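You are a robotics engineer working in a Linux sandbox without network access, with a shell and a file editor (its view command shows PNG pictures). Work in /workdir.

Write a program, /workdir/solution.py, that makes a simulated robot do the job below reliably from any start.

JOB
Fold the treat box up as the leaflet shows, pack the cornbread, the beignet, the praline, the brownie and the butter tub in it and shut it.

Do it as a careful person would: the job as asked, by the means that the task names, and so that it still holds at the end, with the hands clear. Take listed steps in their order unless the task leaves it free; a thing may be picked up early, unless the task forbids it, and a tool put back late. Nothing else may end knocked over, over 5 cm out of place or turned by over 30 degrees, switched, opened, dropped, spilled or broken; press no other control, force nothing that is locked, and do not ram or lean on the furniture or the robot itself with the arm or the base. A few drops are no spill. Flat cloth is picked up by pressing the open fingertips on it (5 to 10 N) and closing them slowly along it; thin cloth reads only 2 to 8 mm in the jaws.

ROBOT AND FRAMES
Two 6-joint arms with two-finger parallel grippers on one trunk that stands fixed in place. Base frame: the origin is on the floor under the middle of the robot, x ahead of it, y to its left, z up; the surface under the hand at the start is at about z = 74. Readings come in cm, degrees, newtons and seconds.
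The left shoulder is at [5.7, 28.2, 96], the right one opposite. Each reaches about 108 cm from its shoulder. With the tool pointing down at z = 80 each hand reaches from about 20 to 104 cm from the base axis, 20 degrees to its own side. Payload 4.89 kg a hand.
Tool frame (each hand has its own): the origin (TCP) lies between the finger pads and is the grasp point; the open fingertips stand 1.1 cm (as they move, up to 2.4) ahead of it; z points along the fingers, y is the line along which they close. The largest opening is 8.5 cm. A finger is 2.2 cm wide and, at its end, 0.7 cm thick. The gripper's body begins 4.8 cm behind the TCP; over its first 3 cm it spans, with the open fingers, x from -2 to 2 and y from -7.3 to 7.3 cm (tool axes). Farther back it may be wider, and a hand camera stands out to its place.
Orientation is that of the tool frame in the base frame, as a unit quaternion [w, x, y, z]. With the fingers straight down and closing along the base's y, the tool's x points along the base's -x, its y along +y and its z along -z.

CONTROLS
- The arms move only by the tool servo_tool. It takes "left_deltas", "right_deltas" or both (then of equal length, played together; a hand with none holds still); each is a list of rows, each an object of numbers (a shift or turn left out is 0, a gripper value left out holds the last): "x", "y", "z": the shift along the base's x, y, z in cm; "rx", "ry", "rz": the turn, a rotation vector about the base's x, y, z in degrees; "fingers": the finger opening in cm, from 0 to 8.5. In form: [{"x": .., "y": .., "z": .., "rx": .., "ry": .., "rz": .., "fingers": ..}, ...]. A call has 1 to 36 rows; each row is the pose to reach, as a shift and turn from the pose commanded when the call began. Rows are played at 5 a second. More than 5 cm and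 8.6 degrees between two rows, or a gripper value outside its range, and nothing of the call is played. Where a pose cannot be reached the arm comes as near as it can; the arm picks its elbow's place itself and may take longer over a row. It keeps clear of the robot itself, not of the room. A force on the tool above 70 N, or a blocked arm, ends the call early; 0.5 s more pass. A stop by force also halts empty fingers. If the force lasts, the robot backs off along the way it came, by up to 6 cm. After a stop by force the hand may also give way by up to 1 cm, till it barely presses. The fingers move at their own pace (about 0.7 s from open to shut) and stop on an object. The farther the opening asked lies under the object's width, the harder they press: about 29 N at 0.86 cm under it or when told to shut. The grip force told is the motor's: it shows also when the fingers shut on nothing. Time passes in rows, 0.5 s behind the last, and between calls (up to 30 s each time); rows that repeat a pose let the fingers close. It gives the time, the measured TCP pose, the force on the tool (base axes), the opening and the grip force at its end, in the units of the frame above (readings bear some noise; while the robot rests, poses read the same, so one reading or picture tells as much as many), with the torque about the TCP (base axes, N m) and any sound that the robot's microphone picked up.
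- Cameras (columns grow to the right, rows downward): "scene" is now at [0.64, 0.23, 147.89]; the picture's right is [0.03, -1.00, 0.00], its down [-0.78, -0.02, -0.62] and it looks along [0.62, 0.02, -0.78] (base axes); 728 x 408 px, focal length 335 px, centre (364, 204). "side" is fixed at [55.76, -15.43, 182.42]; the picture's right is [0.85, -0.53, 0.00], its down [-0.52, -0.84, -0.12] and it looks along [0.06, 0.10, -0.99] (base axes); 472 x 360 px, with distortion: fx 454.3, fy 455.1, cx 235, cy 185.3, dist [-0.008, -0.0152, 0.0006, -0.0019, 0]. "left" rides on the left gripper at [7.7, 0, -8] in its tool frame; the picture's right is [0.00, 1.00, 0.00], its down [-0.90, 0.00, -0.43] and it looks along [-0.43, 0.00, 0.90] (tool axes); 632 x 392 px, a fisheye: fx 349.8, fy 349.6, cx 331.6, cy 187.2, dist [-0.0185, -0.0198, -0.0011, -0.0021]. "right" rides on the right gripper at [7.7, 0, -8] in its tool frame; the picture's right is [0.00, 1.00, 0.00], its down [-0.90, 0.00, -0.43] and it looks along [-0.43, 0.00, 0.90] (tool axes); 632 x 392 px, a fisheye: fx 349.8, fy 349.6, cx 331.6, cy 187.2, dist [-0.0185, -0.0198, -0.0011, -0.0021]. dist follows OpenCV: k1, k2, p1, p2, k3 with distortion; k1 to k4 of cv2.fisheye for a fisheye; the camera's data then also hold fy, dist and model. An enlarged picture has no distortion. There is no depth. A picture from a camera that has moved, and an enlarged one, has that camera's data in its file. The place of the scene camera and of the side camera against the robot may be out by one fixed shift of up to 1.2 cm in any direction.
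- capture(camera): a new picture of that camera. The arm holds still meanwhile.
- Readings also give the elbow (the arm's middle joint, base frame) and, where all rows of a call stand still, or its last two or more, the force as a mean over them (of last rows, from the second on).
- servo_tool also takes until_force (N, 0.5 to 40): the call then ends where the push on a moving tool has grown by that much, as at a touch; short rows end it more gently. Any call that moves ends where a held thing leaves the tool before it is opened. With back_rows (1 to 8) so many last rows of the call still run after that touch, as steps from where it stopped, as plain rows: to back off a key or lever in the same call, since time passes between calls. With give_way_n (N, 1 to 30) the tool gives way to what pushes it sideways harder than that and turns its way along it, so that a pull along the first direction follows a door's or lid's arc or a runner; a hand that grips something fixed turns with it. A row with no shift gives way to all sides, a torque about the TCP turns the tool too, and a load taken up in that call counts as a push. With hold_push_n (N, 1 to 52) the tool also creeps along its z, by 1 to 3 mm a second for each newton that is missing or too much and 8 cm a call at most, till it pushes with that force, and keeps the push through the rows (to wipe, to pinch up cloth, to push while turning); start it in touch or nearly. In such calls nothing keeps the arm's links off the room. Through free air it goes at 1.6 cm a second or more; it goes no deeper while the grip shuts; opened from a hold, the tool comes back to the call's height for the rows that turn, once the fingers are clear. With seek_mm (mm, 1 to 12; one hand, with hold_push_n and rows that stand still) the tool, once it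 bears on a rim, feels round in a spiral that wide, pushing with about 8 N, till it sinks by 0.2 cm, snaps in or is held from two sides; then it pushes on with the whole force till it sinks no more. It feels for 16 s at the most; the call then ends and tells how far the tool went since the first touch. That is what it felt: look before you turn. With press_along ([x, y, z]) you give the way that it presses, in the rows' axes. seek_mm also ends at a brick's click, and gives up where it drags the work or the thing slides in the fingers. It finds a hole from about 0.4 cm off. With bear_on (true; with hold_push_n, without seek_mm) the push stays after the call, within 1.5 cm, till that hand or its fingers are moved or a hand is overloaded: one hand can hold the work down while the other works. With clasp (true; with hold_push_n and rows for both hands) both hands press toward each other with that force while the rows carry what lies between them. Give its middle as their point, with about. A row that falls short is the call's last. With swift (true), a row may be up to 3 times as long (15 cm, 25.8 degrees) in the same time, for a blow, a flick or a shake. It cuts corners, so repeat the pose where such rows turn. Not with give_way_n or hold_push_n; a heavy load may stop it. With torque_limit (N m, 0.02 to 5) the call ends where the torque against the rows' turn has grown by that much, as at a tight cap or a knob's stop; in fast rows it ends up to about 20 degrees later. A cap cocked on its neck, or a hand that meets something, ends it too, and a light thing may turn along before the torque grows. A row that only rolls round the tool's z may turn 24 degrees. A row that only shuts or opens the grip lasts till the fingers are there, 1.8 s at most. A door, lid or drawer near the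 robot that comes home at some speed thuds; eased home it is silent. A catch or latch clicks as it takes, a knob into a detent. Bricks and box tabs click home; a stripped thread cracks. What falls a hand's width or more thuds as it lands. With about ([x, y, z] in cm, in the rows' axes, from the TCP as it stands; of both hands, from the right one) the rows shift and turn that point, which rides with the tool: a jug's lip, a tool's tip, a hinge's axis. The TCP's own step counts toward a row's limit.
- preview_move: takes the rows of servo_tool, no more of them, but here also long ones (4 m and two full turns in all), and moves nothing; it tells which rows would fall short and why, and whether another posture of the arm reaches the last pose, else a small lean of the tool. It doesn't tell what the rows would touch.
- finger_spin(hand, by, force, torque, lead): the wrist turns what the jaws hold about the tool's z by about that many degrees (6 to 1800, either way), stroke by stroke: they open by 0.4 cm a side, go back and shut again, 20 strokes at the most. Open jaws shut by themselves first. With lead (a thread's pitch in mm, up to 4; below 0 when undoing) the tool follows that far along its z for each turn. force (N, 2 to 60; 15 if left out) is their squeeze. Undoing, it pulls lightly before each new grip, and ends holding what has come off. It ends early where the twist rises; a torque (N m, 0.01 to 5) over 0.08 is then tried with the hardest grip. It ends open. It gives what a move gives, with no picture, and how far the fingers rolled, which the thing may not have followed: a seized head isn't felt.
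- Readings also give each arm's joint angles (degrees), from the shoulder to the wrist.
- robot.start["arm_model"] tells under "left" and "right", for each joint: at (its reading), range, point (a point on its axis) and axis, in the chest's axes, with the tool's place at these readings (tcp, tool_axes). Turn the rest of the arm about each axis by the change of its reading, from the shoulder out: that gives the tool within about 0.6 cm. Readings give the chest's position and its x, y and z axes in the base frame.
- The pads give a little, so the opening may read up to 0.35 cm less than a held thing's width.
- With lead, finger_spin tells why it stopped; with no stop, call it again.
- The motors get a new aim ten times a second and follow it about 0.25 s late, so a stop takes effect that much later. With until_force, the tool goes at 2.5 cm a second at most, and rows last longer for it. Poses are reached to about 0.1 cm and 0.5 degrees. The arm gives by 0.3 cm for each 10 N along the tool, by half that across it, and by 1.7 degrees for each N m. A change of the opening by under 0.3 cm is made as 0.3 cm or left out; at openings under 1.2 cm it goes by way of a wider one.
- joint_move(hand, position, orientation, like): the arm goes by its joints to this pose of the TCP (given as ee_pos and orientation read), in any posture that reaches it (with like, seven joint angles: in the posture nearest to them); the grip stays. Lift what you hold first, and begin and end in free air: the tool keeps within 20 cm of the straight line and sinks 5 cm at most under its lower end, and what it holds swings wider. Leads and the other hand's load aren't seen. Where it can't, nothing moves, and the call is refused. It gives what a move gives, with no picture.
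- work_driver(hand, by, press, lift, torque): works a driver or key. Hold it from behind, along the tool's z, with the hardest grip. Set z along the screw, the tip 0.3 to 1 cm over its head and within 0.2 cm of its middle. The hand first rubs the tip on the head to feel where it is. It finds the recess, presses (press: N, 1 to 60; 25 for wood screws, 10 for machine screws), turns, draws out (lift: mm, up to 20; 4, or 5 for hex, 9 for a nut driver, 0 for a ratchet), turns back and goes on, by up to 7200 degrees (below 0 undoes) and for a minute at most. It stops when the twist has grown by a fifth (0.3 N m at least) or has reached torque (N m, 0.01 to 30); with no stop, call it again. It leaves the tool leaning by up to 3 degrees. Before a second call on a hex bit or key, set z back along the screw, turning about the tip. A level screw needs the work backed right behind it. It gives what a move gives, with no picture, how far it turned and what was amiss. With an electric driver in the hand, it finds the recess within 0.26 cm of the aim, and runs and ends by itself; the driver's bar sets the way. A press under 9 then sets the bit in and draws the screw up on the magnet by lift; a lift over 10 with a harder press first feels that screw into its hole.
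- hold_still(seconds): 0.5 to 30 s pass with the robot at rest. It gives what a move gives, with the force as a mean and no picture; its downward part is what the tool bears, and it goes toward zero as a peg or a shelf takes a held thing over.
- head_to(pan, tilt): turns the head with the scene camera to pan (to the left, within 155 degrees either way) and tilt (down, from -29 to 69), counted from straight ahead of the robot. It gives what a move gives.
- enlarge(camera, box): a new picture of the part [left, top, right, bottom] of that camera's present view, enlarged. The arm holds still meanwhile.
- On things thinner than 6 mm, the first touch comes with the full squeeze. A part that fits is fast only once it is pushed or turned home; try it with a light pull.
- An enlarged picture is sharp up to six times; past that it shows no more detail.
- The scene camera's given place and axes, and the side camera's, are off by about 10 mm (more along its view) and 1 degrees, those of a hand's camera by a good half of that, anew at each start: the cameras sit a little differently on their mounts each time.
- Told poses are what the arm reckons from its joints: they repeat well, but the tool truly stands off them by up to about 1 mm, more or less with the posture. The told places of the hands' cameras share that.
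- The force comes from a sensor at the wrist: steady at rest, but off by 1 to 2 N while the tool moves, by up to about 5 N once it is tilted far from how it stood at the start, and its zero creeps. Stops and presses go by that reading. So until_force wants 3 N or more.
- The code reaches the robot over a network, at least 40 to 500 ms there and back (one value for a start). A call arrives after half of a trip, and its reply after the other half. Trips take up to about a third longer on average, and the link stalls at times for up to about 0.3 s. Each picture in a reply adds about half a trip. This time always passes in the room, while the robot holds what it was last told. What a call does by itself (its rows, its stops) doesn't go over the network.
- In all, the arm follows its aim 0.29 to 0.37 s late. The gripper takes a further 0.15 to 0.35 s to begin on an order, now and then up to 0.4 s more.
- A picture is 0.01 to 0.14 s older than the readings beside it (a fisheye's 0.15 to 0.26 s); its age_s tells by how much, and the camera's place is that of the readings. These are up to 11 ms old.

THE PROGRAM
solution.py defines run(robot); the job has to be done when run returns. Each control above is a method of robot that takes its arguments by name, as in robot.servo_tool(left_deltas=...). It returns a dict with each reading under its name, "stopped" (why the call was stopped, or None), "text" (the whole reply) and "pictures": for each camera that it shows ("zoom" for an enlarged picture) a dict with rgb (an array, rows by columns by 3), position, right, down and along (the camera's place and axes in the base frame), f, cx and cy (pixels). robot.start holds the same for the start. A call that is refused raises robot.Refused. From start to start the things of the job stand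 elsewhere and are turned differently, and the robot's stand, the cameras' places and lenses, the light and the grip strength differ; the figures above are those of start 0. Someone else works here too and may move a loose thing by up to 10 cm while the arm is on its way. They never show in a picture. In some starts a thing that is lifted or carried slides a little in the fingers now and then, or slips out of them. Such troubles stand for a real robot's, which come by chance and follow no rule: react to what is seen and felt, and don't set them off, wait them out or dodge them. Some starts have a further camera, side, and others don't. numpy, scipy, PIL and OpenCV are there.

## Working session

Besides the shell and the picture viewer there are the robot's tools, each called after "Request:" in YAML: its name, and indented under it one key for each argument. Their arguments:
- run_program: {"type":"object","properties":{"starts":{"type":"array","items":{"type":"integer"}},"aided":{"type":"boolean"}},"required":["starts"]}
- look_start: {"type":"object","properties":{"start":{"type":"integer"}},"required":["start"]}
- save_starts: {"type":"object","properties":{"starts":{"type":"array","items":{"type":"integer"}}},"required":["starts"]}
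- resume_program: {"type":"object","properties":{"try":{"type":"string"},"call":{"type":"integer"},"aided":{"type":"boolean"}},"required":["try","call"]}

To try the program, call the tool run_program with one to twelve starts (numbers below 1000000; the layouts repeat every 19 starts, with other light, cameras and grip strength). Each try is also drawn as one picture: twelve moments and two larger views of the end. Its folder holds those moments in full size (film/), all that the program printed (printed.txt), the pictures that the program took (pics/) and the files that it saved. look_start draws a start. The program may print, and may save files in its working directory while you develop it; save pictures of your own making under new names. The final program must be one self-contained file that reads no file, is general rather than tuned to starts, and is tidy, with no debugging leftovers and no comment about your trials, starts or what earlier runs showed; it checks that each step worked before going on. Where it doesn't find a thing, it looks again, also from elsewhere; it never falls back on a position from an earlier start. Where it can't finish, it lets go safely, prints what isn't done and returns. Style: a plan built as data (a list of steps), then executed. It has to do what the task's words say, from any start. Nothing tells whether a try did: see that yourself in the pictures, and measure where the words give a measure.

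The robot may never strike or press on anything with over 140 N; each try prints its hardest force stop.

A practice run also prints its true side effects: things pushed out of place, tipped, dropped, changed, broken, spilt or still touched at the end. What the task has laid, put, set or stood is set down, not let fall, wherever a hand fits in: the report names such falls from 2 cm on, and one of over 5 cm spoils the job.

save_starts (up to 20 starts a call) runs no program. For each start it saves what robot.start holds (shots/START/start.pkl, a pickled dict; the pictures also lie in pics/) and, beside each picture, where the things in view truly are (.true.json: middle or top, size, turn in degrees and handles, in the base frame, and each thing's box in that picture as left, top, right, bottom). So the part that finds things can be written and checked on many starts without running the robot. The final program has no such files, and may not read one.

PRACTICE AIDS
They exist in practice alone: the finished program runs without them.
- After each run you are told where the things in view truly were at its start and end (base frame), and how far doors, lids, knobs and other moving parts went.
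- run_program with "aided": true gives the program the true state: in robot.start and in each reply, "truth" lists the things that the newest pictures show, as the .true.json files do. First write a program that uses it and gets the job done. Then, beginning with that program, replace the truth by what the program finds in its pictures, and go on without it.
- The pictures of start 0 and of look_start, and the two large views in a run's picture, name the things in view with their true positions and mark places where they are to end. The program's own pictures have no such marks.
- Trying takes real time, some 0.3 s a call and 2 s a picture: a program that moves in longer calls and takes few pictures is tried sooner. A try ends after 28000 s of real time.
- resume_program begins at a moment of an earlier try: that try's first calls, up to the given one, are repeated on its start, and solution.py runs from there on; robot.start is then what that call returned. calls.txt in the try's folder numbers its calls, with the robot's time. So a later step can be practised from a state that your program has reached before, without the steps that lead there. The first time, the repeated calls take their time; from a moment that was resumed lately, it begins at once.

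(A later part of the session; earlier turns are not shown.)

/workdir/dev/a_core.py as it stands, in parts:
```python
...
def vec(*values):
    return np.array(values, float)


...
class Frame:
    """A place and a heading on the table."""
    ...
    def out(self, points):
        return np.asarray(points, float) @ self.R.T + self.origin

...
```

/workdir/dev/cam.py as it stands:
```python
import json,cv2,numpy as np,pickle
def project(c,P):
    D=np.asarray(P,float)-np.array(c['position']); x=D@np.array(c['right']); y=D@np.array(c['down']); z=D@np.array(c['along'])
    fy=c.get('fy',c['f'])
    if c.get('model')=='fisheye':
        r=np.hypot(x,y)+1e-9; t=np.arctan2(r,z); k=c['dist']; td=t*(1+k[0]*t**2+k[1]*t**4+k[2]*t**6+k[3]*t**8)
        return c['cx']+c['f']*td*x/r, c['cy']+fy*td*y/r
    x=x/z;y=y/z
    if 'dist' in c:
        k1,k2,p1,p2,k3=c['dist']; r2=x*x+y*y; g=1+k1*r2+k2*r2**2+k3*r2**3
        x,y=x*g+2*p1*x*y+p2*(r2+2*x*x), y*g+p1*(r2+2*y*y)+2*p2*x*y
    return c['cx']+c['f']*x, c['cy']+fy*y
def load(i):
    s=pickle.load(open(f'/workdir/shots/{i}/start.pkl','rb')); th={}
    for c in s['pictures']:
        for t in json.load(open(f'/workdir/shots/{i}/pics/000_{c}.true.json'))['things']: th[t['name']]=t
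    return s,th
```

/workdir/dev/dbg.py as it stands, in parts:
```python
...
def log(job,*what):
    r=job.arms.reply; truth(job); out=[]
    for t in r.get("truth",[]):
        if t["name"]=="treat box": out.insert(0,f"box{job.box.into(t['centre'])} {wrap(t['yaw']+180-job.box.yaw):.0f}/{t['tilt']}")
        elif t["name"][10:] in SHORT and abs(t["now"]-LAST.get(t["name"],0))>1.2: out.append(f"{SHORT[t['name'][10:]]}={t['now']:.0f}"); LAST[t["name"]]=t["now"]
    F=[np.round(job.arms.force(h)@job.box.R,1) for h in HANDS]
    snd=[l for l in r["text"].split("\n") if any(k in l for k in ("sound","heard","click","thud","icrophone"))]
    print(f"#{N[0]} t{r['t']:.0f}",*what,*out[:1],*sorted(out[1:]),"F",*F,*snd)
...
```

Request:
run_program:
  starts: [0,2,5,8,12,14]
  aided: true

```text
start 0: the program ran to its end; ended at 70 s after 55 calls; force stops 0; side effects: none; picture: runs/047_start0/film.png
truly, at the start (base frame, cm): treat box middle [77.2, -12.7, 74.1], turned -167.0 degrees; cornbread middle [38.9, 13.5, 75.9], turned -42.0 degrees; treat box inside top [77.3, -12.8, 74.2], turned -167.0 degrees; beignet middle [50.0, 1.9, 76.0], turned -43.0 degrees; praline middle [47.6, 16.3, 75.7], turned -26.0 degrees; brownie middle [44.4, 7.7, 75.8], turned -52.0 degrees; butter tub middle [53.1, 10.5, 75.9], turned -46.0 degrees; box leaflet middle [58.8, 30.4, 87.3], turned -45.0 degrees; treat box right side middle [66.2, -15.3, 74.1], turned to -0.0 degrees (shut 90.0, open 0.0); treat box right front ear middle [63.9, -5.4, 74.1], turned to -0.0 degrees (shut 90.0, open 0.0); treat box right back ear middle [68.6, -25.1, 74.1], turned to 0.0 degrees (shut 90.0, open 0.0); teal cutting board middle [47.3, 10.5, 74.4], turned -46.0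 degrees; treat box front wall middle [74.9, -2.8, 74.1], turned to -0.0 degrees (shut 90.0, open 0.0); treat box back wall middle [79.6, -22.6, 74.1], turned to -0.0 degrees (shut 90.0, open 0.0); treat box right lid wing middle [71.9, -34.9, 74.1], turned to 0.0 degrees (shut 90.0, open 0.0); treat box wall top middle [74.2, 0.1, 74.1], turned to -0.0 degrees (shut 90.0, open 0.0)
truly, at the end (base frame, cm): treat box middle [77.2, -12.7, 74.1], turned -167.0 degrees; cornbread middle [38.9, 13.5, 75.9], turned -42.0 degrees; treat box inside top [77.3, -12.8, 74.2], turned -167.0 degrees; beignet middle [50.0, 1.9, 76.0], turned -43.0 degrees; praline middle [47.6, 16.3, 75.7], turned -26.0 degrees; brownie middle [44.4, 7.7, 75.8], turned -52.0 degrees; butter tub middle [53.1, 10.5, 75.9], turned -46.0 degrees; teal cutting board middle [47.3, 10.5, 74.4], turned -46.0 degrees; box leaflet middle [58.8, 30.4, 87.3], turned -45.0 degrees; treat box right front ear middle [63.9, -5.4, 74.1], turned to -0.0 degrees (shut 90.0, open 0.0); treat box inner wall middle [73.5, 2.9, 74.1], turned to -0.0 degrees (shut 90.0, open 0.0); treat box wall top middle [74.2, 0.1, 74.1], turned to -0.0 degrees (shut 90.0, open 0.0); treat box right side middle [66.2, -15.3, 74.1], turned to -0.0 degrees (shut 90.0, open 0.0); treat box front wall middle [74.9, -2.8, 74.1], turned to -0.0 degrees (shut 90.0, open 0.0); treat box right back ear middle [68.6, -25.1, 74.1], turned to 0.0 degrees (shut 90.0, open 0.0); treat box left front ear middle [85.9, -0.2, 74.1], turned to -0.0 degrees (shut 90.0, open 0.0)
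truly, parts that move: treat box right side turns from 90 (shut) to 0 (open) degrees: -0 at the start, -0 to -0 on the way, -0 at the end; treat box right front ear turns from 90 (shut) to 0 (open) degrees: -0 at the start, -0 to -0 on the way, -0 at the end; treat box right back ear turns from 90 (shut) to 0 (open) degrees: 0 at the start, 0 to 0 on the way, 0 at the end; treat box front wall turns from 90 (shut) to 0 (open) degrees: -0 at the start, -0 to -0 on the way, -0 at the end; treat box back wall turns from 90 (shut) to 0 (open) degrees: -0 at the start, -0 to -0 on the way, -0 at the end; treat box right lid wing turns from 90 (shut) to 0 (open) degrees: 0 at the start, 0 to 0 on the way, 0 at the end; treat box wall top turns from 90 (shut) to 0 (open) degrees: -0 at the start, -0 to -0 on the way, -0 at the end; treat box left side turns from 90 (shut) to 0 (open) degrees: -0 at the start, -0 to -0 on the way, -0 at the end

start 2: the program ran to its end; ended at 74 s after 55 calls; force stops 0; side effects: none; picture: runs/047_start2/film.png
truly, at the start (base frame, cm): treat box middle [31.5, -30.3, 74.1], turned -177.0 degrees; cornbread middle [26.6, 13.5, 75.9], turned -84.0 degrees; treat box inside top [31.5, -30.4, 74.2], turned -177.0 degrees; beignet middle [27.1, -2.5, 76.0], turned -85.0 degrees; praline middle [34.9, 9.7, 75.7], turned -68.0 degrees; brownie middle [26.9, 5.5, 75.8], turned -94.0 degrees; butter tub middle [35.2, 1.7, 75.9], turned -88.0 degrees; box leaflet middle [51.9, 10.5, 87.3], turned -90.0 degrees; teal cutting board middle [30.9, 5.6, 74.4], turned -88.0 degrees; treat box left back ear middle [43.3, -39.7, 74.1], turned to 0.0 degrees (shut 90.0, open 0.0); treat box left lid wing middle [43.0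, -50.0, 74.1], turned to 0.0 degrees (shut 90.0, open 0.0); treat box left side middle [42.8, -29.6, 74.1], turned to -0.0 degrees (shut 90.0, open 0.0); treat box back wall middle [32.1, -40.5, 74.1], turned to -0.0 degrees (shut 90.0, open 0.0); treat box lid middle [32.7, -50.2, 74.1], turned to 0.0 degrees (shut 90.0, open 0.0); treat box left front ear middle [42.1, -19.5, 74.1], turned to -0.0 degrees (shut 90.0, open 0.0); door lever middle [67.2, 56.1, 102.1], turned to -0.0 degrees (shut 0.0, open 40.0)
truly, at the end (base frame, cm): treat box middle [31.5, -30.3, 74.1], turned -177.0 degrees; cornbread middle [26.6, 13.5, 75.9], turned -84.0 degrees; treat box inside top [31.5, -30.4, 74.2], turned -177.0 degrees; beignet middle [27.1, -2.5, 76.0], turned -85.0 degrees; praline middle [34.9, 9.7, 75.7], turned -68.0 degrees; brownie middle [26.9, 5.5, 75.8], turned -94.0 degrees; butter tub middle [35.2, 1.7, 75.9], turned -88.0 degrees; teal cutting board middle [30.9, 5.6, 74.4], turned -88.0 degrees; treat box inner wall middle [30.5, -14.3, 74.1], turned to -0.0 degrees (shut 90.0, open 0.0); box leaflet middle [51.9, 10.5, 87.3], turned -90.0 degrees; treat box wall top middle [30.7, -17.2, 74.1], turned to -0.0 degrees (shut 90.0, open 0.0); treat box front wall middle [30.9, -20.1, 74.1], turned to -0.0 degrees (shut 90.0, open 0.0); treat box right front ear middle [19.6, -20.9, 74.1], turned to -0.0 degrees (shut 90.0, open 0.0); treat box left front ear middle [42.1, -19.5, 74.1], turned to -0.0 degrees (shut 90.0, open 0.0); treat box left lid wing middle [43.0, -50.0, 74.1], turned to 0.0 degrees (shut 90.0, open 0.0); treat box lid flap middle [33.2, -59.6, 74.1], turned to 0.0 degrees (shut 90.0, open 0.0)
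truly, parts that move: treat box left back ear turns from 90 (shut) to 0 (open) degrees: 0 at the start, 0 to 0 on the way, 0 at the end; treat box left lid wing turns from 90 (shut) to 0 (open) degrees: 0 at the start, 0 to 0 on the way, 0 at the end; treat box left side turns from 90 (shut) to 0 (open) degrees: -0 at the start, -0 to -0 on the way, -0 at the end; treat box back wall turns from 90 (shut) to 0 (open) degrees: -0 at the start, -0 to -0 on the way, -0 at the end; treat box lid turns from 90 (shut) to 0 (open) degrees: 0 at the start, 0 to 0 on the way, 0 at the end; treat box left front ear turns from 90 (shut) to 0 (open) degrees: -0 at the start, -0 to -0 on the way, -0 at the end; door lever turns from 0 (shut) to 40 (open) degrees: -0 at the start, -0 to -0 on the way, -0 at the end; treat box front wall turns from 90 (shut) to 0 (open) degrees: -0 at the start, -0 to -0 on the way, -0 at the end

start 5: the program ran to its end; ended at 66 s after 55 calls; force stops 0; side effects: none; picture: runs/047_start5/film.png
truly, at the start (base frame, cm): treat box middle [68.9, -23.1, 74.1], turned 178.0 degrees; cornbread middle [57.0, 21.4, 75.9], turned -86.0 degrees; treat box inside top [68.9, -23.2, 74.2], turned 178.0 degrees; beignet middle [57.0, 5.4, 76.0], turned -87.0 degrees; praline middle [65.2, 17.3, 75.7], turned -70.0 degrees; brownie middle [57.0, 13.4, 75.8], turned -96.0 degrees; butter tub middle [65.2, 9.3, 75.9], turned -90.0 degrees; treat box right side middle [57.6, -22.6, 74.1], turned to -0.0 degrees (shut 90.0, open 0.0); treat box right front ear middle [58.0, -12.5, 74.1], turned to -0.0 degrees (shut 90.0, open 0.0); treat box right back ear middle [57.2, -32.7, 74.1], turned to 0.0 degrees (shut 90.0, open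 0.0); treat box front wall middle [69.3, -12.9, 74.1], turned to -0.0 degrees (shut 90.0, open 0.0); box leaflet middle [81.9, 20.5, 87.3], turned -90.0 degrees; treat box wall top middle [69.4, -10.0, 74.1], turned to -0.0 degrees (shut 90.0, open 0.0); treat box inner wall middle [69.5, -7.1, 74.1], turned to -0.0 degrees (shut 90.0, open 0.0); treat box back wall middle [68.5, -33.3, 74.1], turned to -0.0 degrees (shut 90.0, open 0.0); teal cutting board middle [61.0, 13.4, 74.4], turned -90.0 degrees
truly, at the end (base frame, cm): treat box middle [68.9, -23.1, 74.1], turned 178.0 degrees; cornbread middle [57.0, 21.4, 75.9], turned -86.0 degrees; treat box inside top [68.9, -23.2, 74.2], turned 178.0 degrees; beignet middle [57.0, 5.4, 76.0], turned -87.0 degrees; praline middle [65.2, 17.3, 75.7], turned -70.0 degrees; brownie middle [57.0, 13.4, 75.8], turned -96.0 degrees; butter tub middle [65.2, 9.3, 75.9], turned -90.0 degrees; teal cutting board middle [61.0, 13.4, 74.4], turned -90.0 degrees; box leaflet middle [81.9, 20.5, 87.3], turned -90.0 degrees; treat box inner wall middle [69.5, -7.1, 74.1], turned to -0.0 degrees (shut 90.0, open 0.0); treat box right front ear middle [58.0, -12.5, 74.1], turned to -0.0 degrees (shut 90.0, open 0.0); treat box wall top middle [69.4, -10.0, 74.1], turned to -0.0 degrees (shut 90.0, open 0.0); treat box front wall middle [69.3, -12.9, 74.1], turned to -0.0 degrees (shut 90.0, open 0.0); treat box left front ear middle [80.5, -13.4, 74.1], turned to -0.0 degrees (shut 90.0, open 0.0); treat box right side middle [57.6, -22.6, 74.1], turned to -0.0 degrees (shut 90.0, open 0.0); treat box right lid wing middle [57.7, -43.0, 74.1], turned to 0.0 degrees (shut 90.0, open 0.0)
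truly, parts that move: treat box right side turns from 90 (shut) to 0 (open) degrees: -0 at the start, -0 to -0 on the way, -0 at the end; treat box right front ear turns from 90 (shut) to 0 (open) degrees: -0 at the start, -0 to -0 on the way, -0 at the end; treat box right back ear turns from 90 (shut) to 0 (open) degrees: 0 at the start, 0 to 0 on the way, 0 at the end; treat box front wall turns from 90 (shut) to 0 (open) degrees: -0 at the start, -0 to -0 on the way, -0 at the end; treat box wall top turns from 90 (shut) to 0 (open) degrees: -0 at the start, -0 to -0 on the way, -0 at the end; treat box inner wall turns from 90 (shut) to 0 (open) degrees: -0 at the start, -0 to -0 on the way, -0 at the end; treat box back wall turns from 90 (shut) to 0 (open) degrees: -0 at the start, -0 to -0 on the way, -0 at the end; treat box left side turns from 90 (shut) to 0 (open) degrees: -0 at the start, -0 to -0 on the way, -0 at the end

start 8: the program crashed; ended at 64 s after 47 calls; force stops 0; side effects: none; picture: runs/047_start8/film.png
truly, at the start (base frame, cm): treat box middle [35.7, -15.6, 74.1], turned -165.0 degrees; cornbread middle [35.5, 17.1, 75.9], turned 97.0 degrees; treat box inside top [35.7, -15.7, 74.2], turned -165.0 degrees; beignet middle [34.7, 33.1, 76.0], turned 96.0 degrees; praline middle [27.1, 20.7, 75.7], turned 113.0 degrees; brownie middle [35.1, 25.1, 75.8], turned 87.0 degrees; butter tub middle [26.7, 28.7, 75.9], turned 93.0 degrees; door lever middle [67.2, 71.1, 102.1], turned to -0.0 degrees (shut 0.0, open 40.0); box leaflet middle [51.9, 25.5, 87.3], turned -90.0 degrees; treat box left side middle [46.6, -12.6, 74.1], turned to -0.0 degrees (shut 90.0, open 0.0); treat box left front ear middle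 [43.9, -2.8, 74.1], turned to -0.0 degrees (shut 90.0, open 0.0); treat box left back ear middle [49.2, -22.4, 74.1], turned to 0.0 degrees (shut 90.0, open 0.0); treat box front wall middle [33.0, -5.7, 74.1], turned to -0.0 degrees (shut 90.0, open 0.0); treat box wall top middle [32.2, -2.9, 74.1], turned to -0.0 degrees (shut 90.0, open 0.0); treat box back wall middle [38.3, -25.4, 74.1], turned to -0.0 degrees (shut 90.0, open 0.0); treat box left lid wing middle [51.0, -32.5, 74.1], turned to 0.0 degrees (shut 90.0, open 0.0)
truly, at the end (base frame, cm): treat box middle [35.7, -15.6, 74.1], turned -165.0 degrees; cornbread middle [35.5, 17.1, 75.9], turned 97.0 degrees; treat box inside top [35.7, -15.7, 74.2], turned -165.0 degrees; beignet middle [34.7, 33.1, 76.0], turned 96.0 degrees; praline middle [27.1, 20.7, 75.7], turned 113.0 degrees; brownie middle [35.1, 25.1, 75.8], turned 87.0 degrees; butter tub middle [26.7, 28.7, 75.9], turned 93.0 degrees; teal cutting board middle [31.1, 24.9, 74.4], turned 93.0 degrees; box leaflet middle [51.9, 25.5, 87.3], turned -90.0 degrees; treat box inner wall middle [31.5, -0.1, 74.1], turned to -0.0 degrees (shut 90.0, open 0.0); treat box wall top middle [32.2, -2.9, 74.1], turned to -0.0 degrees (shut 90.0, open 0.0); treat box lid flap middle [43.3, -43.9, 74.1], turned to 0.0 degrees (shut 90.0, open 0.0); treat box front wall middle [33.0, -5.7, 74.1], turned to -0.0 degrees (shut 90.0, open 0.0); treat box left front ear middle [43.9, -2.8, 74.1], turned to -0.0 degrees (shut 90.0, open 0.0); treat box right front ear middle [22.1, -8.7, 74.1], turned to -0.0 degrees (shut 90.0, open 0.0); treat box lid middle [40.9, -34.8, 74.1], turned to 0.0 degrees (shut 90.0, open 0.0)
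truly, parts that move: door lever turns from 0 (shut) to 40 (open) degrees: -0 at the start, -0 to -0 on the way, -0 at the end; treat box left side turns from 90 (shut) to 0 (open) degrees: -0 at the start, -0 to -0 on the way, -0 at the end; treat box left front ear turns from 90 (shut) to 0 (open) degrees: -0 at the start, -0 to -0 on the way, -0 at the end; treat box left back ear turns from 90 (shut) to 0 (open) degrees: 0 at the start, 0 to 0 on the way, 0 at the end; treat box front wall turns from 90 (shut) to 0 (open) degrees: -0 at the start, -0 to -0 on the way, -0 at the end; treat box wall top turns from 90 (shut) to 0 (open) degrees: -0 at the start, -0 to -0 on the way, -0 at the end; treat box back wall turns from 90 (shut) to 0 (open) degrees: -0 at the start, -0 to -0 on the way, -0 at the end; treat box left lid wing turns from 90 (shut) to 0 (open) degrees: 0 at the start, 0 to 0 on the way, 0 at the end
47 ["left hand out of reach, approached as far as the arm can: row 2 (row 2: the arm would meet the robot's body; short by 3.1 cm and 0.0 degrees)"] [0.0, -23.1, 0.0, 158.7, 135.3, 90.1, 3.0] [-40.3, -18.0, 0.0, 114.2, 96.1, 90.0, -40.2]
Traceback (most recent call last):
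  File "solution.py", line 896, in run
    A.move("left",[P],dwell=1); snap(job,"left",n)
    ~~~~~~^^^^^^^^^^^^^^^^^^^^
  File "solution.py", line 344, in move
    return self.play({hand: rows + rows[-1:] * dwell}, **options)
           ~~~~~~~~~^^^^^^^^^^^^^^^^^^^^^^^^^^^^^^^^^^^^^^^^^^^^^
  File "solution.py", line 833, in _p
    r=_play(self,rows,**kw); job=VERB[0]
  File "solution.py", line 339, in play
    raise Trouble(f"a move ended early ({stopped or 'out of reach'})")
<run_path>.Trouble: a move ended early (out of reach)

start 12: the program ran to its end; ended at 69 s after 55 calls; force stops 0; side effects: none; picture: runs/047_start12/film.png
truly, at the start (base frame, cm): treat box middle [38.8, -23.6, 74.1], turned 176.0 degrees; cornbread middle [26.3, 21.7, 75.9], turned -84.0 degrees; treat box inside top [38.8, -23.7, 74.2], turned 176.0 degrees; beignet middle [26.9, 5.7, 76.0], turned -85.0 degrees; praline middle [34.6, 18.0, 75.7], turned -68.0 degrees; brownie middle [26.6, 13.7, 75.8], turned -94.0 degrees; butter tub middle [34.9, 10.0, 75.9], turned -88.0 degrees; treat box left side middle [50.1, -24.3, 74.1], turned to -0.0 degrees (shut 90.0, open 0.0); treat box left front ear middle [50.7, -14.1, 74.1], turned to -0.0 degrees (shut 90.0, open 0.0); box leaflet middle [51.8, 21.3, 87.3], turned -92.0 degrees; treat box left back ear middle [49.5, -34.4, 74.1], turned to 0.0 degrees (shut 90.0, open 0.0); door lever middle [67.2, 66.1, 102.1], turned to -0.0 degrees (shut 0.0, open 40.0); treat box front wall middle [39.4, -13.4, 74.1], turned to -0.0 degrees (shut 90.0, open 0.0); treat box left lid wing middle [47.9, -44.5, 74.1], turned to 0.0 degrees (shut 90.0, open 0.0); treat box wall top middle [39.6, -10.5, 74.1],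 turned to -0.0 degrees (shut 90.0, open 0.0); treat box back wall middle [38.2, -33.7, 74.1], turned to -0.0 degrees (shut 90.0, open 0.0)
truly, at the end (base frame, cm): treat box middle [38.8, -23.6, 74.1], turned 176.0 degrees; cornbread middle [26.3, 21.7, 75.9], turned -84.0 degrees; treat box inside top [38.8, -23.7, 74.2], turned 176.0 degrees; beignet middle [26.9, 5.7, 76.0], turned -85.0 degrees; praline middle [34.6, 18.0, 75.7], turned -68.0 degrees; brownie middle [26.6, 13.7, 75.8], turned -94.0 degrees; butter tub middle [34.9, 10.0, 75.9], turned -88.0 degrees; teal cutting board middle [30.6, 13.9, 74.4], turned -88.0 degrees; box leaflet middle [51.8, 21.3, 87.3], turned -92.0 degrees; treat box inner wall middle [39.8, -7.6, 74.1], turned to -0.0 degrees (shut 90.0, open 0.0); treat box right front ear middle [28.2, -12.8, 74.1], turned to -0.0 degrees (shut 90.0, open 0.0); treat box wall top middle [39.6, -10.5, 74.1], turned to -0.0 degrees (shut 90.0, open 0.0); treat box front wall middle [39.4, -13.4, 74.1], turned to -0.0 degrees (shut 90.0, open 0.0); treat box lid flap middle [37.0, -52.9, 74.1], turned to 0.0 degrees (shut 90.0, open 0.0); treat box left lid wing middle [47.9, -44.5, 74.1], turned to 0.0 degrees (shut 90.0, open 0.0); treat box lid middle [37.6, -43.5, 74.1], turned to 0.0 degrees (shut 90.0, open 0.0)
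truly, parts that move: treat box left side turns from 90 (shut) to 0 (open) degrees: -0 at the start, -0 to -0 on the way, -0 at the end; treat box left front ear turns from 90 (shut) to 0 (open) degrees: -0 at the start, -0 to -0 on the way, -0 at the end; treat box left back ear turns from 90 (shut) to 0 (open) degrees: 0 at the start, 0 to 0 on the way, 0 at the end; door lever turns from 0 (shut) to 40 (open) degrees: -0 at the start, -0 to -0 on the way, -0 at the end; treat box front wall turns from 90 (shut) to 0 (open) degrees: -0 at the start, -0 to -0 on the way, -0 at the end; treat box left lid wing turns from 90 (shut) to 0 (open) degrees: 0 at the start, 0 to 0 on the way, 0 at the end; treat box wall top turns from 90 (shut) to 0 (open) degrees: -0 at the start, -0 to -0 on the way, -0 at the end; treat box back wall turns from 90 (shut) to 0 (open) degrees: -0 at the start, -0 to -0 on the way, -0 at the end

start 14: the program ran to its end; ended at 80 s after 55 calls; force stops 0; side effects: none; picture: runs/047_start14/film.png
truly, at the start (base frame, cm): treat box middle [40.4, -17.8, 74.1], turned 151.0 degrees; cornbread middle [32.8, 25.8, 75.9], turned -88.0 degrees; treat box inside top [40.3, -17.9, 74.2], turned 151.0 degrees; beignet middle [32.3, 9.8, 76.0], turned -89.0 degrees; praline middle [40.9, 21.5, 75.7], turned -72.0 degrees; brownie middle [32.5, 17.8, 75.8], turned -98.0 degrees; butter tub middle [40.6, 13.6, 75.9], turned -92.0 degrees; box leaflet middle [56.9, 25.5, 87.3], turned -90.0 degrees; treat box left front ear middle [55.2, -14.4, 74.1], turned to -0.0 degrees (shut 90.0, open 0.0); treat box wall top middle [46.8, -6.3, 74.1], turned to -0.0 degrees (shut 90.0, open 0.0); treat box front wall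 middle [45.4, -8.9, 74.1], turned to -0.0 degrees (shut 90.0, open 0.0); treat box inner wall middle [48.2, -3.8, 74.1], turned to -0.0 degrees (shut 90.0, open 0.0); treat box left side middle [50.3, -23.3, 74.1], turned to -0.0 degrees (shut 90.0, open 0.0); door lever middle [72.2, 71.1, 102.1], turned to -0.0 degrees (shut 0.0, open 40.0); treat box right front ear middle [35.5, -3.4, 74.1], turned to -0.0 degrees (shut 90.0, open 0.0); treat box left back ear middle [45.3, -32.1, 74.1], turned to 0.0 degrees (shut 90.0, open 0.0)
truly, at the end (base frame, cm): treat box middle [40.4, -17.8, 74.1], turned 151.0 degrees; cornbread middle [35.1, 23.8, 75.9], turned -89.0 degrees; treat box inside top [40.3, -17.9, 74.2], turned 151.0 degrees; beignet middle [32.3, 9.8, 76.0], turned -89.0 degrees; praline middle [40.9, 21.5, 75.7], turned -72.0 degrees; brownie middle [32.5, 17.8, 75.8], turned -98.0 degrees; butter tub middle [40.6, 13.6, 75.9], turned -92.0 degrees; teal cutting board middle [36.5, 17.7, 74.4], turned -92.0 degrees; treat box right front ear middle [35.5, -3.4, 74.1], turned to -0.0 degrees (shut 90.0, open 0.0); box leaflet middle [56.9, 25.5, 87.3], turned -90.0 degrees; treat box inner wall middle [48.2, -3.8, 74.1], turned to -0.0 degrees (shut 90.0, open 0.0); treat box wall top middle [46.8, -6.3, 74.1], turned to -0.0 degrees (shut 90.0, open 0.0); treat box front wall middle [45.4, -8.9, 74.1], turned to -0.0 degrees (shut 90.0, open 0.0); treat box right side middle [30.5, -12.3, 74.1], turned to -0.0 degrees (shut 90.0, open 0.0); treat box left lid wing middle [39.5, -40.6, 74.1], turned to 0.0 degrees (shut 90.0, open 0.0); treat box lid flap middle [26.1, -43.4, 74.1], turned to 0.0 degrees (shut 90.0, open 0.0)
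truly, parts that move: treat box left front ear turns from 90 (shut) to 0 (open) degrees: -0 at the start, -0 to -0 on the way, -0 at the end; treat box wall top turns from 90 (shut) to 0 (open) degrees: -0 at the start, -0 to -0 on the way, -0 at the end; treat box front wall turns from 90 (shut) to 0 (open) degrees: -0 at the start, -0 to -0 on the way, -0 at the end; treat box inner wall turns from 90 (shut) to 0 (open) degrees: -0 at the start, -0 to -0 on the way, -0 at the end; treat box left side turns from 90 (shut) to 0 (open) degrees: -0 at the start, -0 to -0 on the way, -0 at the end; door lever turns from 0 (shut) to 40 (open) degrees: -0 at the start, -0 to -0 on the way, -0 at the end; treat box right front ear turns from 90 (shut) to 0 (open) degrees: -0 at the start, -0 to -0 on the way, -0 at the end; treat box left back ear turns from 90 (shut) to 0 (open) degrees: 0 at the start, 0 to 0 on the way, 0 at the end
```

```bash
cd /workdir; cat > dev/data.py <<'E'
import glob,json,pickle,numpy as np,cv2
def shots(run):
    d=glob.glob(f'/workdir/runs/{run}')[0]; S=pickle.load(open(d+'/shots.pkl','rb'))
    fs=[f for f in sorted(glob.glob(d+'/pics/*.png')) if '/000_' not in f]
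    for s,f in zip(S,fs):
        c=json.load(open(f[:-4]+'.json')); c={k:np.array(v) if isinstance(v,list) else v for k,v in c.items()}
        c['rgb']=cv2.imread(f)[...,::-1].copy(); s['pic']=c; s['file']=f; s['T']={t['name']:t for t in s['truth'] or []}
    return S[:len(fs)]
E
python3 - <<'E'
import sys; sys.path.insert(0,'/workdir/dev')
from data import *
S=shots('047_start14')
for s in S: print(s['file'][-14:],s['tag'],s['T'].get('cornbread',{}).get('centre'),np.round(s['poses']['left'][0],1))
ims=[cv2.resize(s['pic']['rgb'],(474,294)) for s in S[:16]]
cv2.imwrite('/tmp/a.png',np.vstack([np.hstack(ims[k:k+4]) for k in range(0,16,4)])[...,::-1])
E
```

```text
/003_right.png blank [32.8, 25.8, 75.9] [ 42.  32. 108.]
s/004_zoom.png blank [32.8, 25.8, 75.9] [ 42.  32. 108.]
/008_right.png blank [32.8, 25.8, 75.9] [ 42.  32. 108.]
/012_right.png blank [32.8, 25.8, 75.9] [ 42.  32. 108.]
s/016_left.png blank [32.8, 25.8, 75.9] [ 48.  -14.2 100.3]
s/017_zoom.png blank [32.8, 25.8, 75.9] [ 48.  -14.2 100.3]
s/021_left.png blank [32.8, 25.8, 75.9] [ 41.4 -14.1 100.2]
s/025_left.png blank [32.8, 25.8, 75.9] [ 49.8  -7.9 100.3]
/028_scene.png scene [32.8, 25.8, 75.9] [ 40.   30.  113.1]
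s/031_left.png board [32.8, 25.8, 75.9] [42.  17.7 93. ]
s/035_left.png cornbread [32.8, 25.8, 75.9] [32.8 25.8 85.5]
s/037_left.png cornbread [35.1, 23.8, 75.9] [32.8 25.8 79.8]
s/042_left.png beignet [35.1, 23.8, 75.9] [32.3  9.8 85.5]
s/044_left.png beignet [35.1, 23.8, 75.9] [32.3  9.8 79.8]
s/049_left.png praline [35.1, 23.8, 75.9] [40.9 21.4 85.5]
s/051_left.png praline [35.1, 23.8, 75.9] [40.9 21.4 79.8]
s/056_left.png butter tub [35.1, 23.8, 75.9] [40.6 13.6 85.4]
s/058_left.png butter tub [35.1, 23.8, 75.9] [40.6 13.6 79.8]
s/063_left.png brownie [35.1, 23.8, 75.9] [32.5 17.8 85.4]
s/065_left.png brownie [35.1, 23.8, 75.9] [32.5 17.8 79.7]
```

View /tmp/a.png

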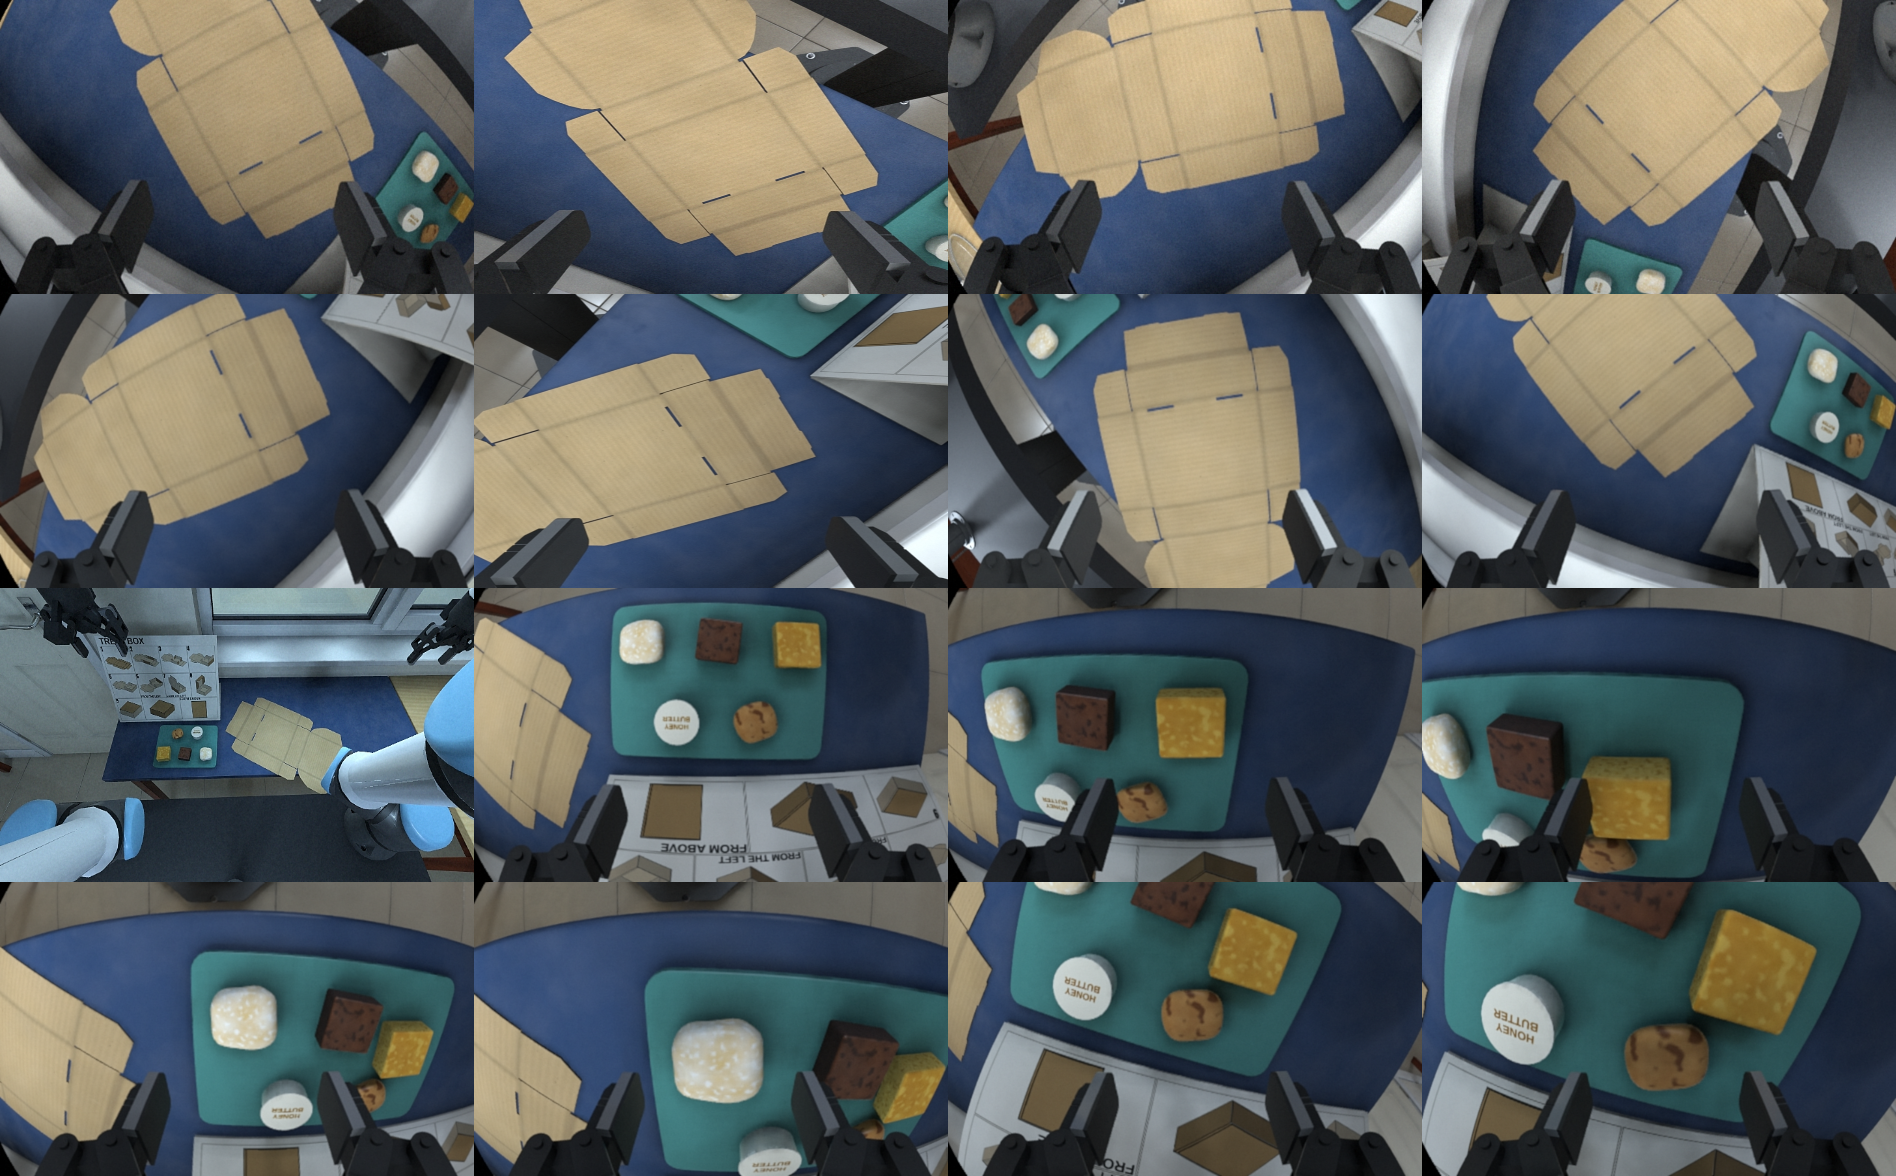

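```bash
cd /workdir; cat > /tmp/c1.py <<'E'
import sys,pickle; sys.path.insert(0,'dev')
exec(open('dev/a_core.py').read())
from data import *; from cam import project
np.set_printoptions(precision=2,suppress=True,linewidth=200)
L=pickle.load(open('dev/layouts.pkl','rb'))
def feat(rgb):
    l=np.log(cv2.GaussianBlur(rgb.astype('f4'),(0,0),0.8)+4); return np.dstack([l[...,0]-l[...,2],l[...,1]-(l[...,0]+l[...,2])/2,l.mean(-1)])
def tint(F):
    w=F[...,0]; m=np.abs(w-np.percentile(w,4))<0.25; return np.median(F[m],0)
for st in (0,2,5,8,12,14):
    S=shots(f'047_start{st}'); print(st,'tints',*[f"{s['cam'][0]}{tint(feat(s['pic']['rgb']))}" for s in [S[i] for i in (0,2,4,7,8,9,12)]])
    s=S[9]; F=feat(s['pic']['rgb']); t0=tint(F); out=''
    def at(P):
        u,v=project(s['pic'],P); f=F[np.clip(v.astype(int),0,391),np.clip(u.astype(int),0,631)].reshape(-1,3)-t0; return f"{np.median(f,0)}±{(np.percentile(f,90,0)-np.percentile(f,10,0))/2}"
    g=np.stack(np.meshgrid(np.linspace(-1,1,15),np.linspace(-1,1,15),[0]),-1)
    if st in (0,8,12,14):
      for n in ("cornbread","beignet","praline","brownie","butter tub"):
        t=s['T'][n]; print('   ',n,at(vec(*t['centre'][:2],t['foot_top_z'][1])+g))
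      B=Frame(*L[st]['board']); print('    board',at(B.out((0,0,0.8))+g*.5),'card',at(Frame(*L[st]['box']).out((0,15,0))+g))
E
OMP_NUM_THREADS=1 python3 /tmp/c1.py; python3 -c "
import pickle; print(pickle.load(open('/workdir/dev/layouts.pkl','rb'))[0])"
```

```text
0 tints r[-0.63 -0.05  3.97] r[-0.63 -0.05  3.97] l[-0.6  -0.06  4.13] l[-0.61 -0.06  3.96] s[-0.55 -0.03  4.27] l[-0.55 -0.05  4.07] l[-0.6  -0.05  4.11]
    cornbread [1.59 0.29 0.49]±[0.07 0.01 0.06]
    beignet [0.73 0.08 1.01]±[0.09 0.02 0.07]
    praline [1.38 0.13 0.4 ]±[0.04 0.01 0.14]
    brownie [ 1.04 -0.03 -0.12]±[0.06 0.02 0.07]
    butter tub [0.66 0.07 1.02]±[0.13 0.02 0.18]
    board [-0.01  0.32  0.11]±[0.03 0.01 0.09] card [0.92 0.1  0.62]±[0.01 0.01 0.02]
2 tints r[-0.48 -0.06  4.28] r[-0.49 -0.06  4.27] l[-0.45 -0.04  4.39] l[-0.47 -0.05  4.32] s[-0.5   0.06  4.65] l[-0.44 -0.04  4.33] l[-0.45 -0.03  4.27]
5 tints r[-0.41 -0.06  4.18] r[-0.42 -0.06  4.11] l[-0.5  -0.04  4.1 ] l[-0.46 -0.04  4.12] s[-0.44 -0.05  4.27] l[-0.45 -0.04  4.12] l[-0.46 -0.04  4.3 ]
8 tints r[-0.62 -0.04  3.99] r[-0.66 -0.04  4.12] l[-0.6  -0.05  4.24] l[-0.59 -0.05  4.36] s[-0.56 -0.04  4.19] l[-0.55 -0.04  4.13] l[-0.52 -0.01  3.92]
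    cornbread [1.62 0.31 0.58]±[0.1  0.02 0.08]
    beignet [0.76 0.07 0.74]±[0.1  0.02 0.08]
    praline [1.31 0.11 0.53]±[0.04 0.03 0.14]
    brownie [ 1.06 -0.05 -0.27]±[0.07 0.02 0.1 ]
    butter tub [0.63 0.06 0.87]±[0.13 0.02 0.2 ]
    board [0.01 0.3  0.12]±[0.02 0.01 0.03] card [0.88 0.09 1.11]±[0.01 0.   0.02]
12 tints r[-0.59 -0.05  4.15] r[-0.61 -0.05  4.12] l[-0.62 -0.04  4.24] l[-0.6  -0.04  4.14] s[-0.59  0.07  4.67] l[-0.61 -0.04  4.29] l[-0.65 -0.04  4.42]
    cornbread [1.64 0.33 0.47]±[0.1  0.02 0.08]
    beignet [0.76 0.08 1.02]±[0.08 0.02 0.06]
    praline [1.36 0.13 0.36]±[0.05 0.03 0.16]
    brownie [ 1.04 -0.04 -0.08]±[0.07 0.01 0.08]
    butter tub [0.67 0.07 0.96]±[0.15 0.02 0.2 ]
    board [-0.01  0.32  0.03]±[0.01 0.   0.06] card [0.92 0.1  0.69]±[0.01 0.   0.02]
14 tints r[-0.62 -0.04  4.14] r[-0.62 -0.04  4.26] l[-0.66 -0.04  4.13] l[-0.63 -0.04  4.2 ] s[-0.86  0.03  4.35] l[-0.62 -0.03  4.22] l[-0.65 -0.03  4.39]
    cornbread [1.61 0.3  0.37]±[0.12 0.02 0.09]
    beignet [0.75 0.08 1.09]±[0.09 0.02 0.05]
    praline [1.35 0.12 0.24]±[0.05 0.02 0.17]
    brownie [ 1.1  -0.04 -0.2 ]±[0.07 0.01 0.09]
    butter tub [0.64 0.06 1.01]±[0.11 0.01 0.15]
    board [ 0.    0.33 -0.  ]±[0.01 0.01 0.05] card [0.95 0.1  0.76]±[0.01 0.   0.02]
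{'box': (array([ 77.2, -12.7,  74. ]), 13.0), 'table': (array([36.172583,  7.772583, 74.      ]), 45.0), 'board': (array([47.2773592 , 10.47863348, 74.        ]), 44.0)}
```

```bash
cd /workdir; python3 - <<'E'
import sys; sys.path.insert(0,'dev')
from cam import *
import collections
C=collections.Counter()
for i in range(19):
    s,th=load(i)
    for k in('scene','left','right'):
        c=s['pictures'][k]; C[(k,c['rgb'].shape,c.get('model'),'dist' in c,round(c['f']),round(c['cx']))]+=1
for k,v in C.items(): print(k,v)
import glob
for f in glob.glob('runs/015_start24/pics/*scene.json')[:1]: print(open(f).read())
E
```

```text
('scene', (408, 728, 3), None, False, 335, 364) 2
('left', (392, 632, 3), 'fisheye', True, 350, 332) 19
('right', (392, 632, 3), 'fisheye', True, 350, 332) 19
('scene', (408, 728, 3), None, False, 257, 364) 1
('scene', (408, 728, 3), None, False, 302, 364) 1
('scene', (408, 728, 3), None, False, 330, 364) 1
('scene', (408, 728, 3), None, False, 262, 364) 1
('scene', (408, 728, 3), None, False, 338, 364) 1
('scene', (408, 728, 3), None, False, 278, 364) 1
('scene', (408, 728, 3), None, False, 247, 364) 1
('scene', (408, 728, 3), None, False, 315, 364) 1
('scene', (408, 728, 3), None, False, 317, 364) 1
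('scene', (408, 728, 3), None, False, 299, 364) 1
('scene', (408, 728, 3), None, False, 276, 364) 1
('scene', (408, 728, 3), None, False, 296, 364) 1
('scene', (408, 728, 3), None, False, 295, 364) 1
('scene', (408, 728, 3), None, False, 306, 364) 1
('scene', (408, 728, 3), None, False, 248, 364) 1
('scene', (408, 728, 3), None, False, 251, 364) 1
('scene', (408, 728, 3), None, False, 291, 364) 1
{"position": [0.73, 0.62, 148.04], "right": [0.0658, -0.9978, 0.0], "down": [-0.7716, -0.0509, -0.6341], "along": [0.6327, 0.0417, -0.7733], "f": 287.7, "cx": 364.0, "cy": 204.0, "age_s": 0.029}
```

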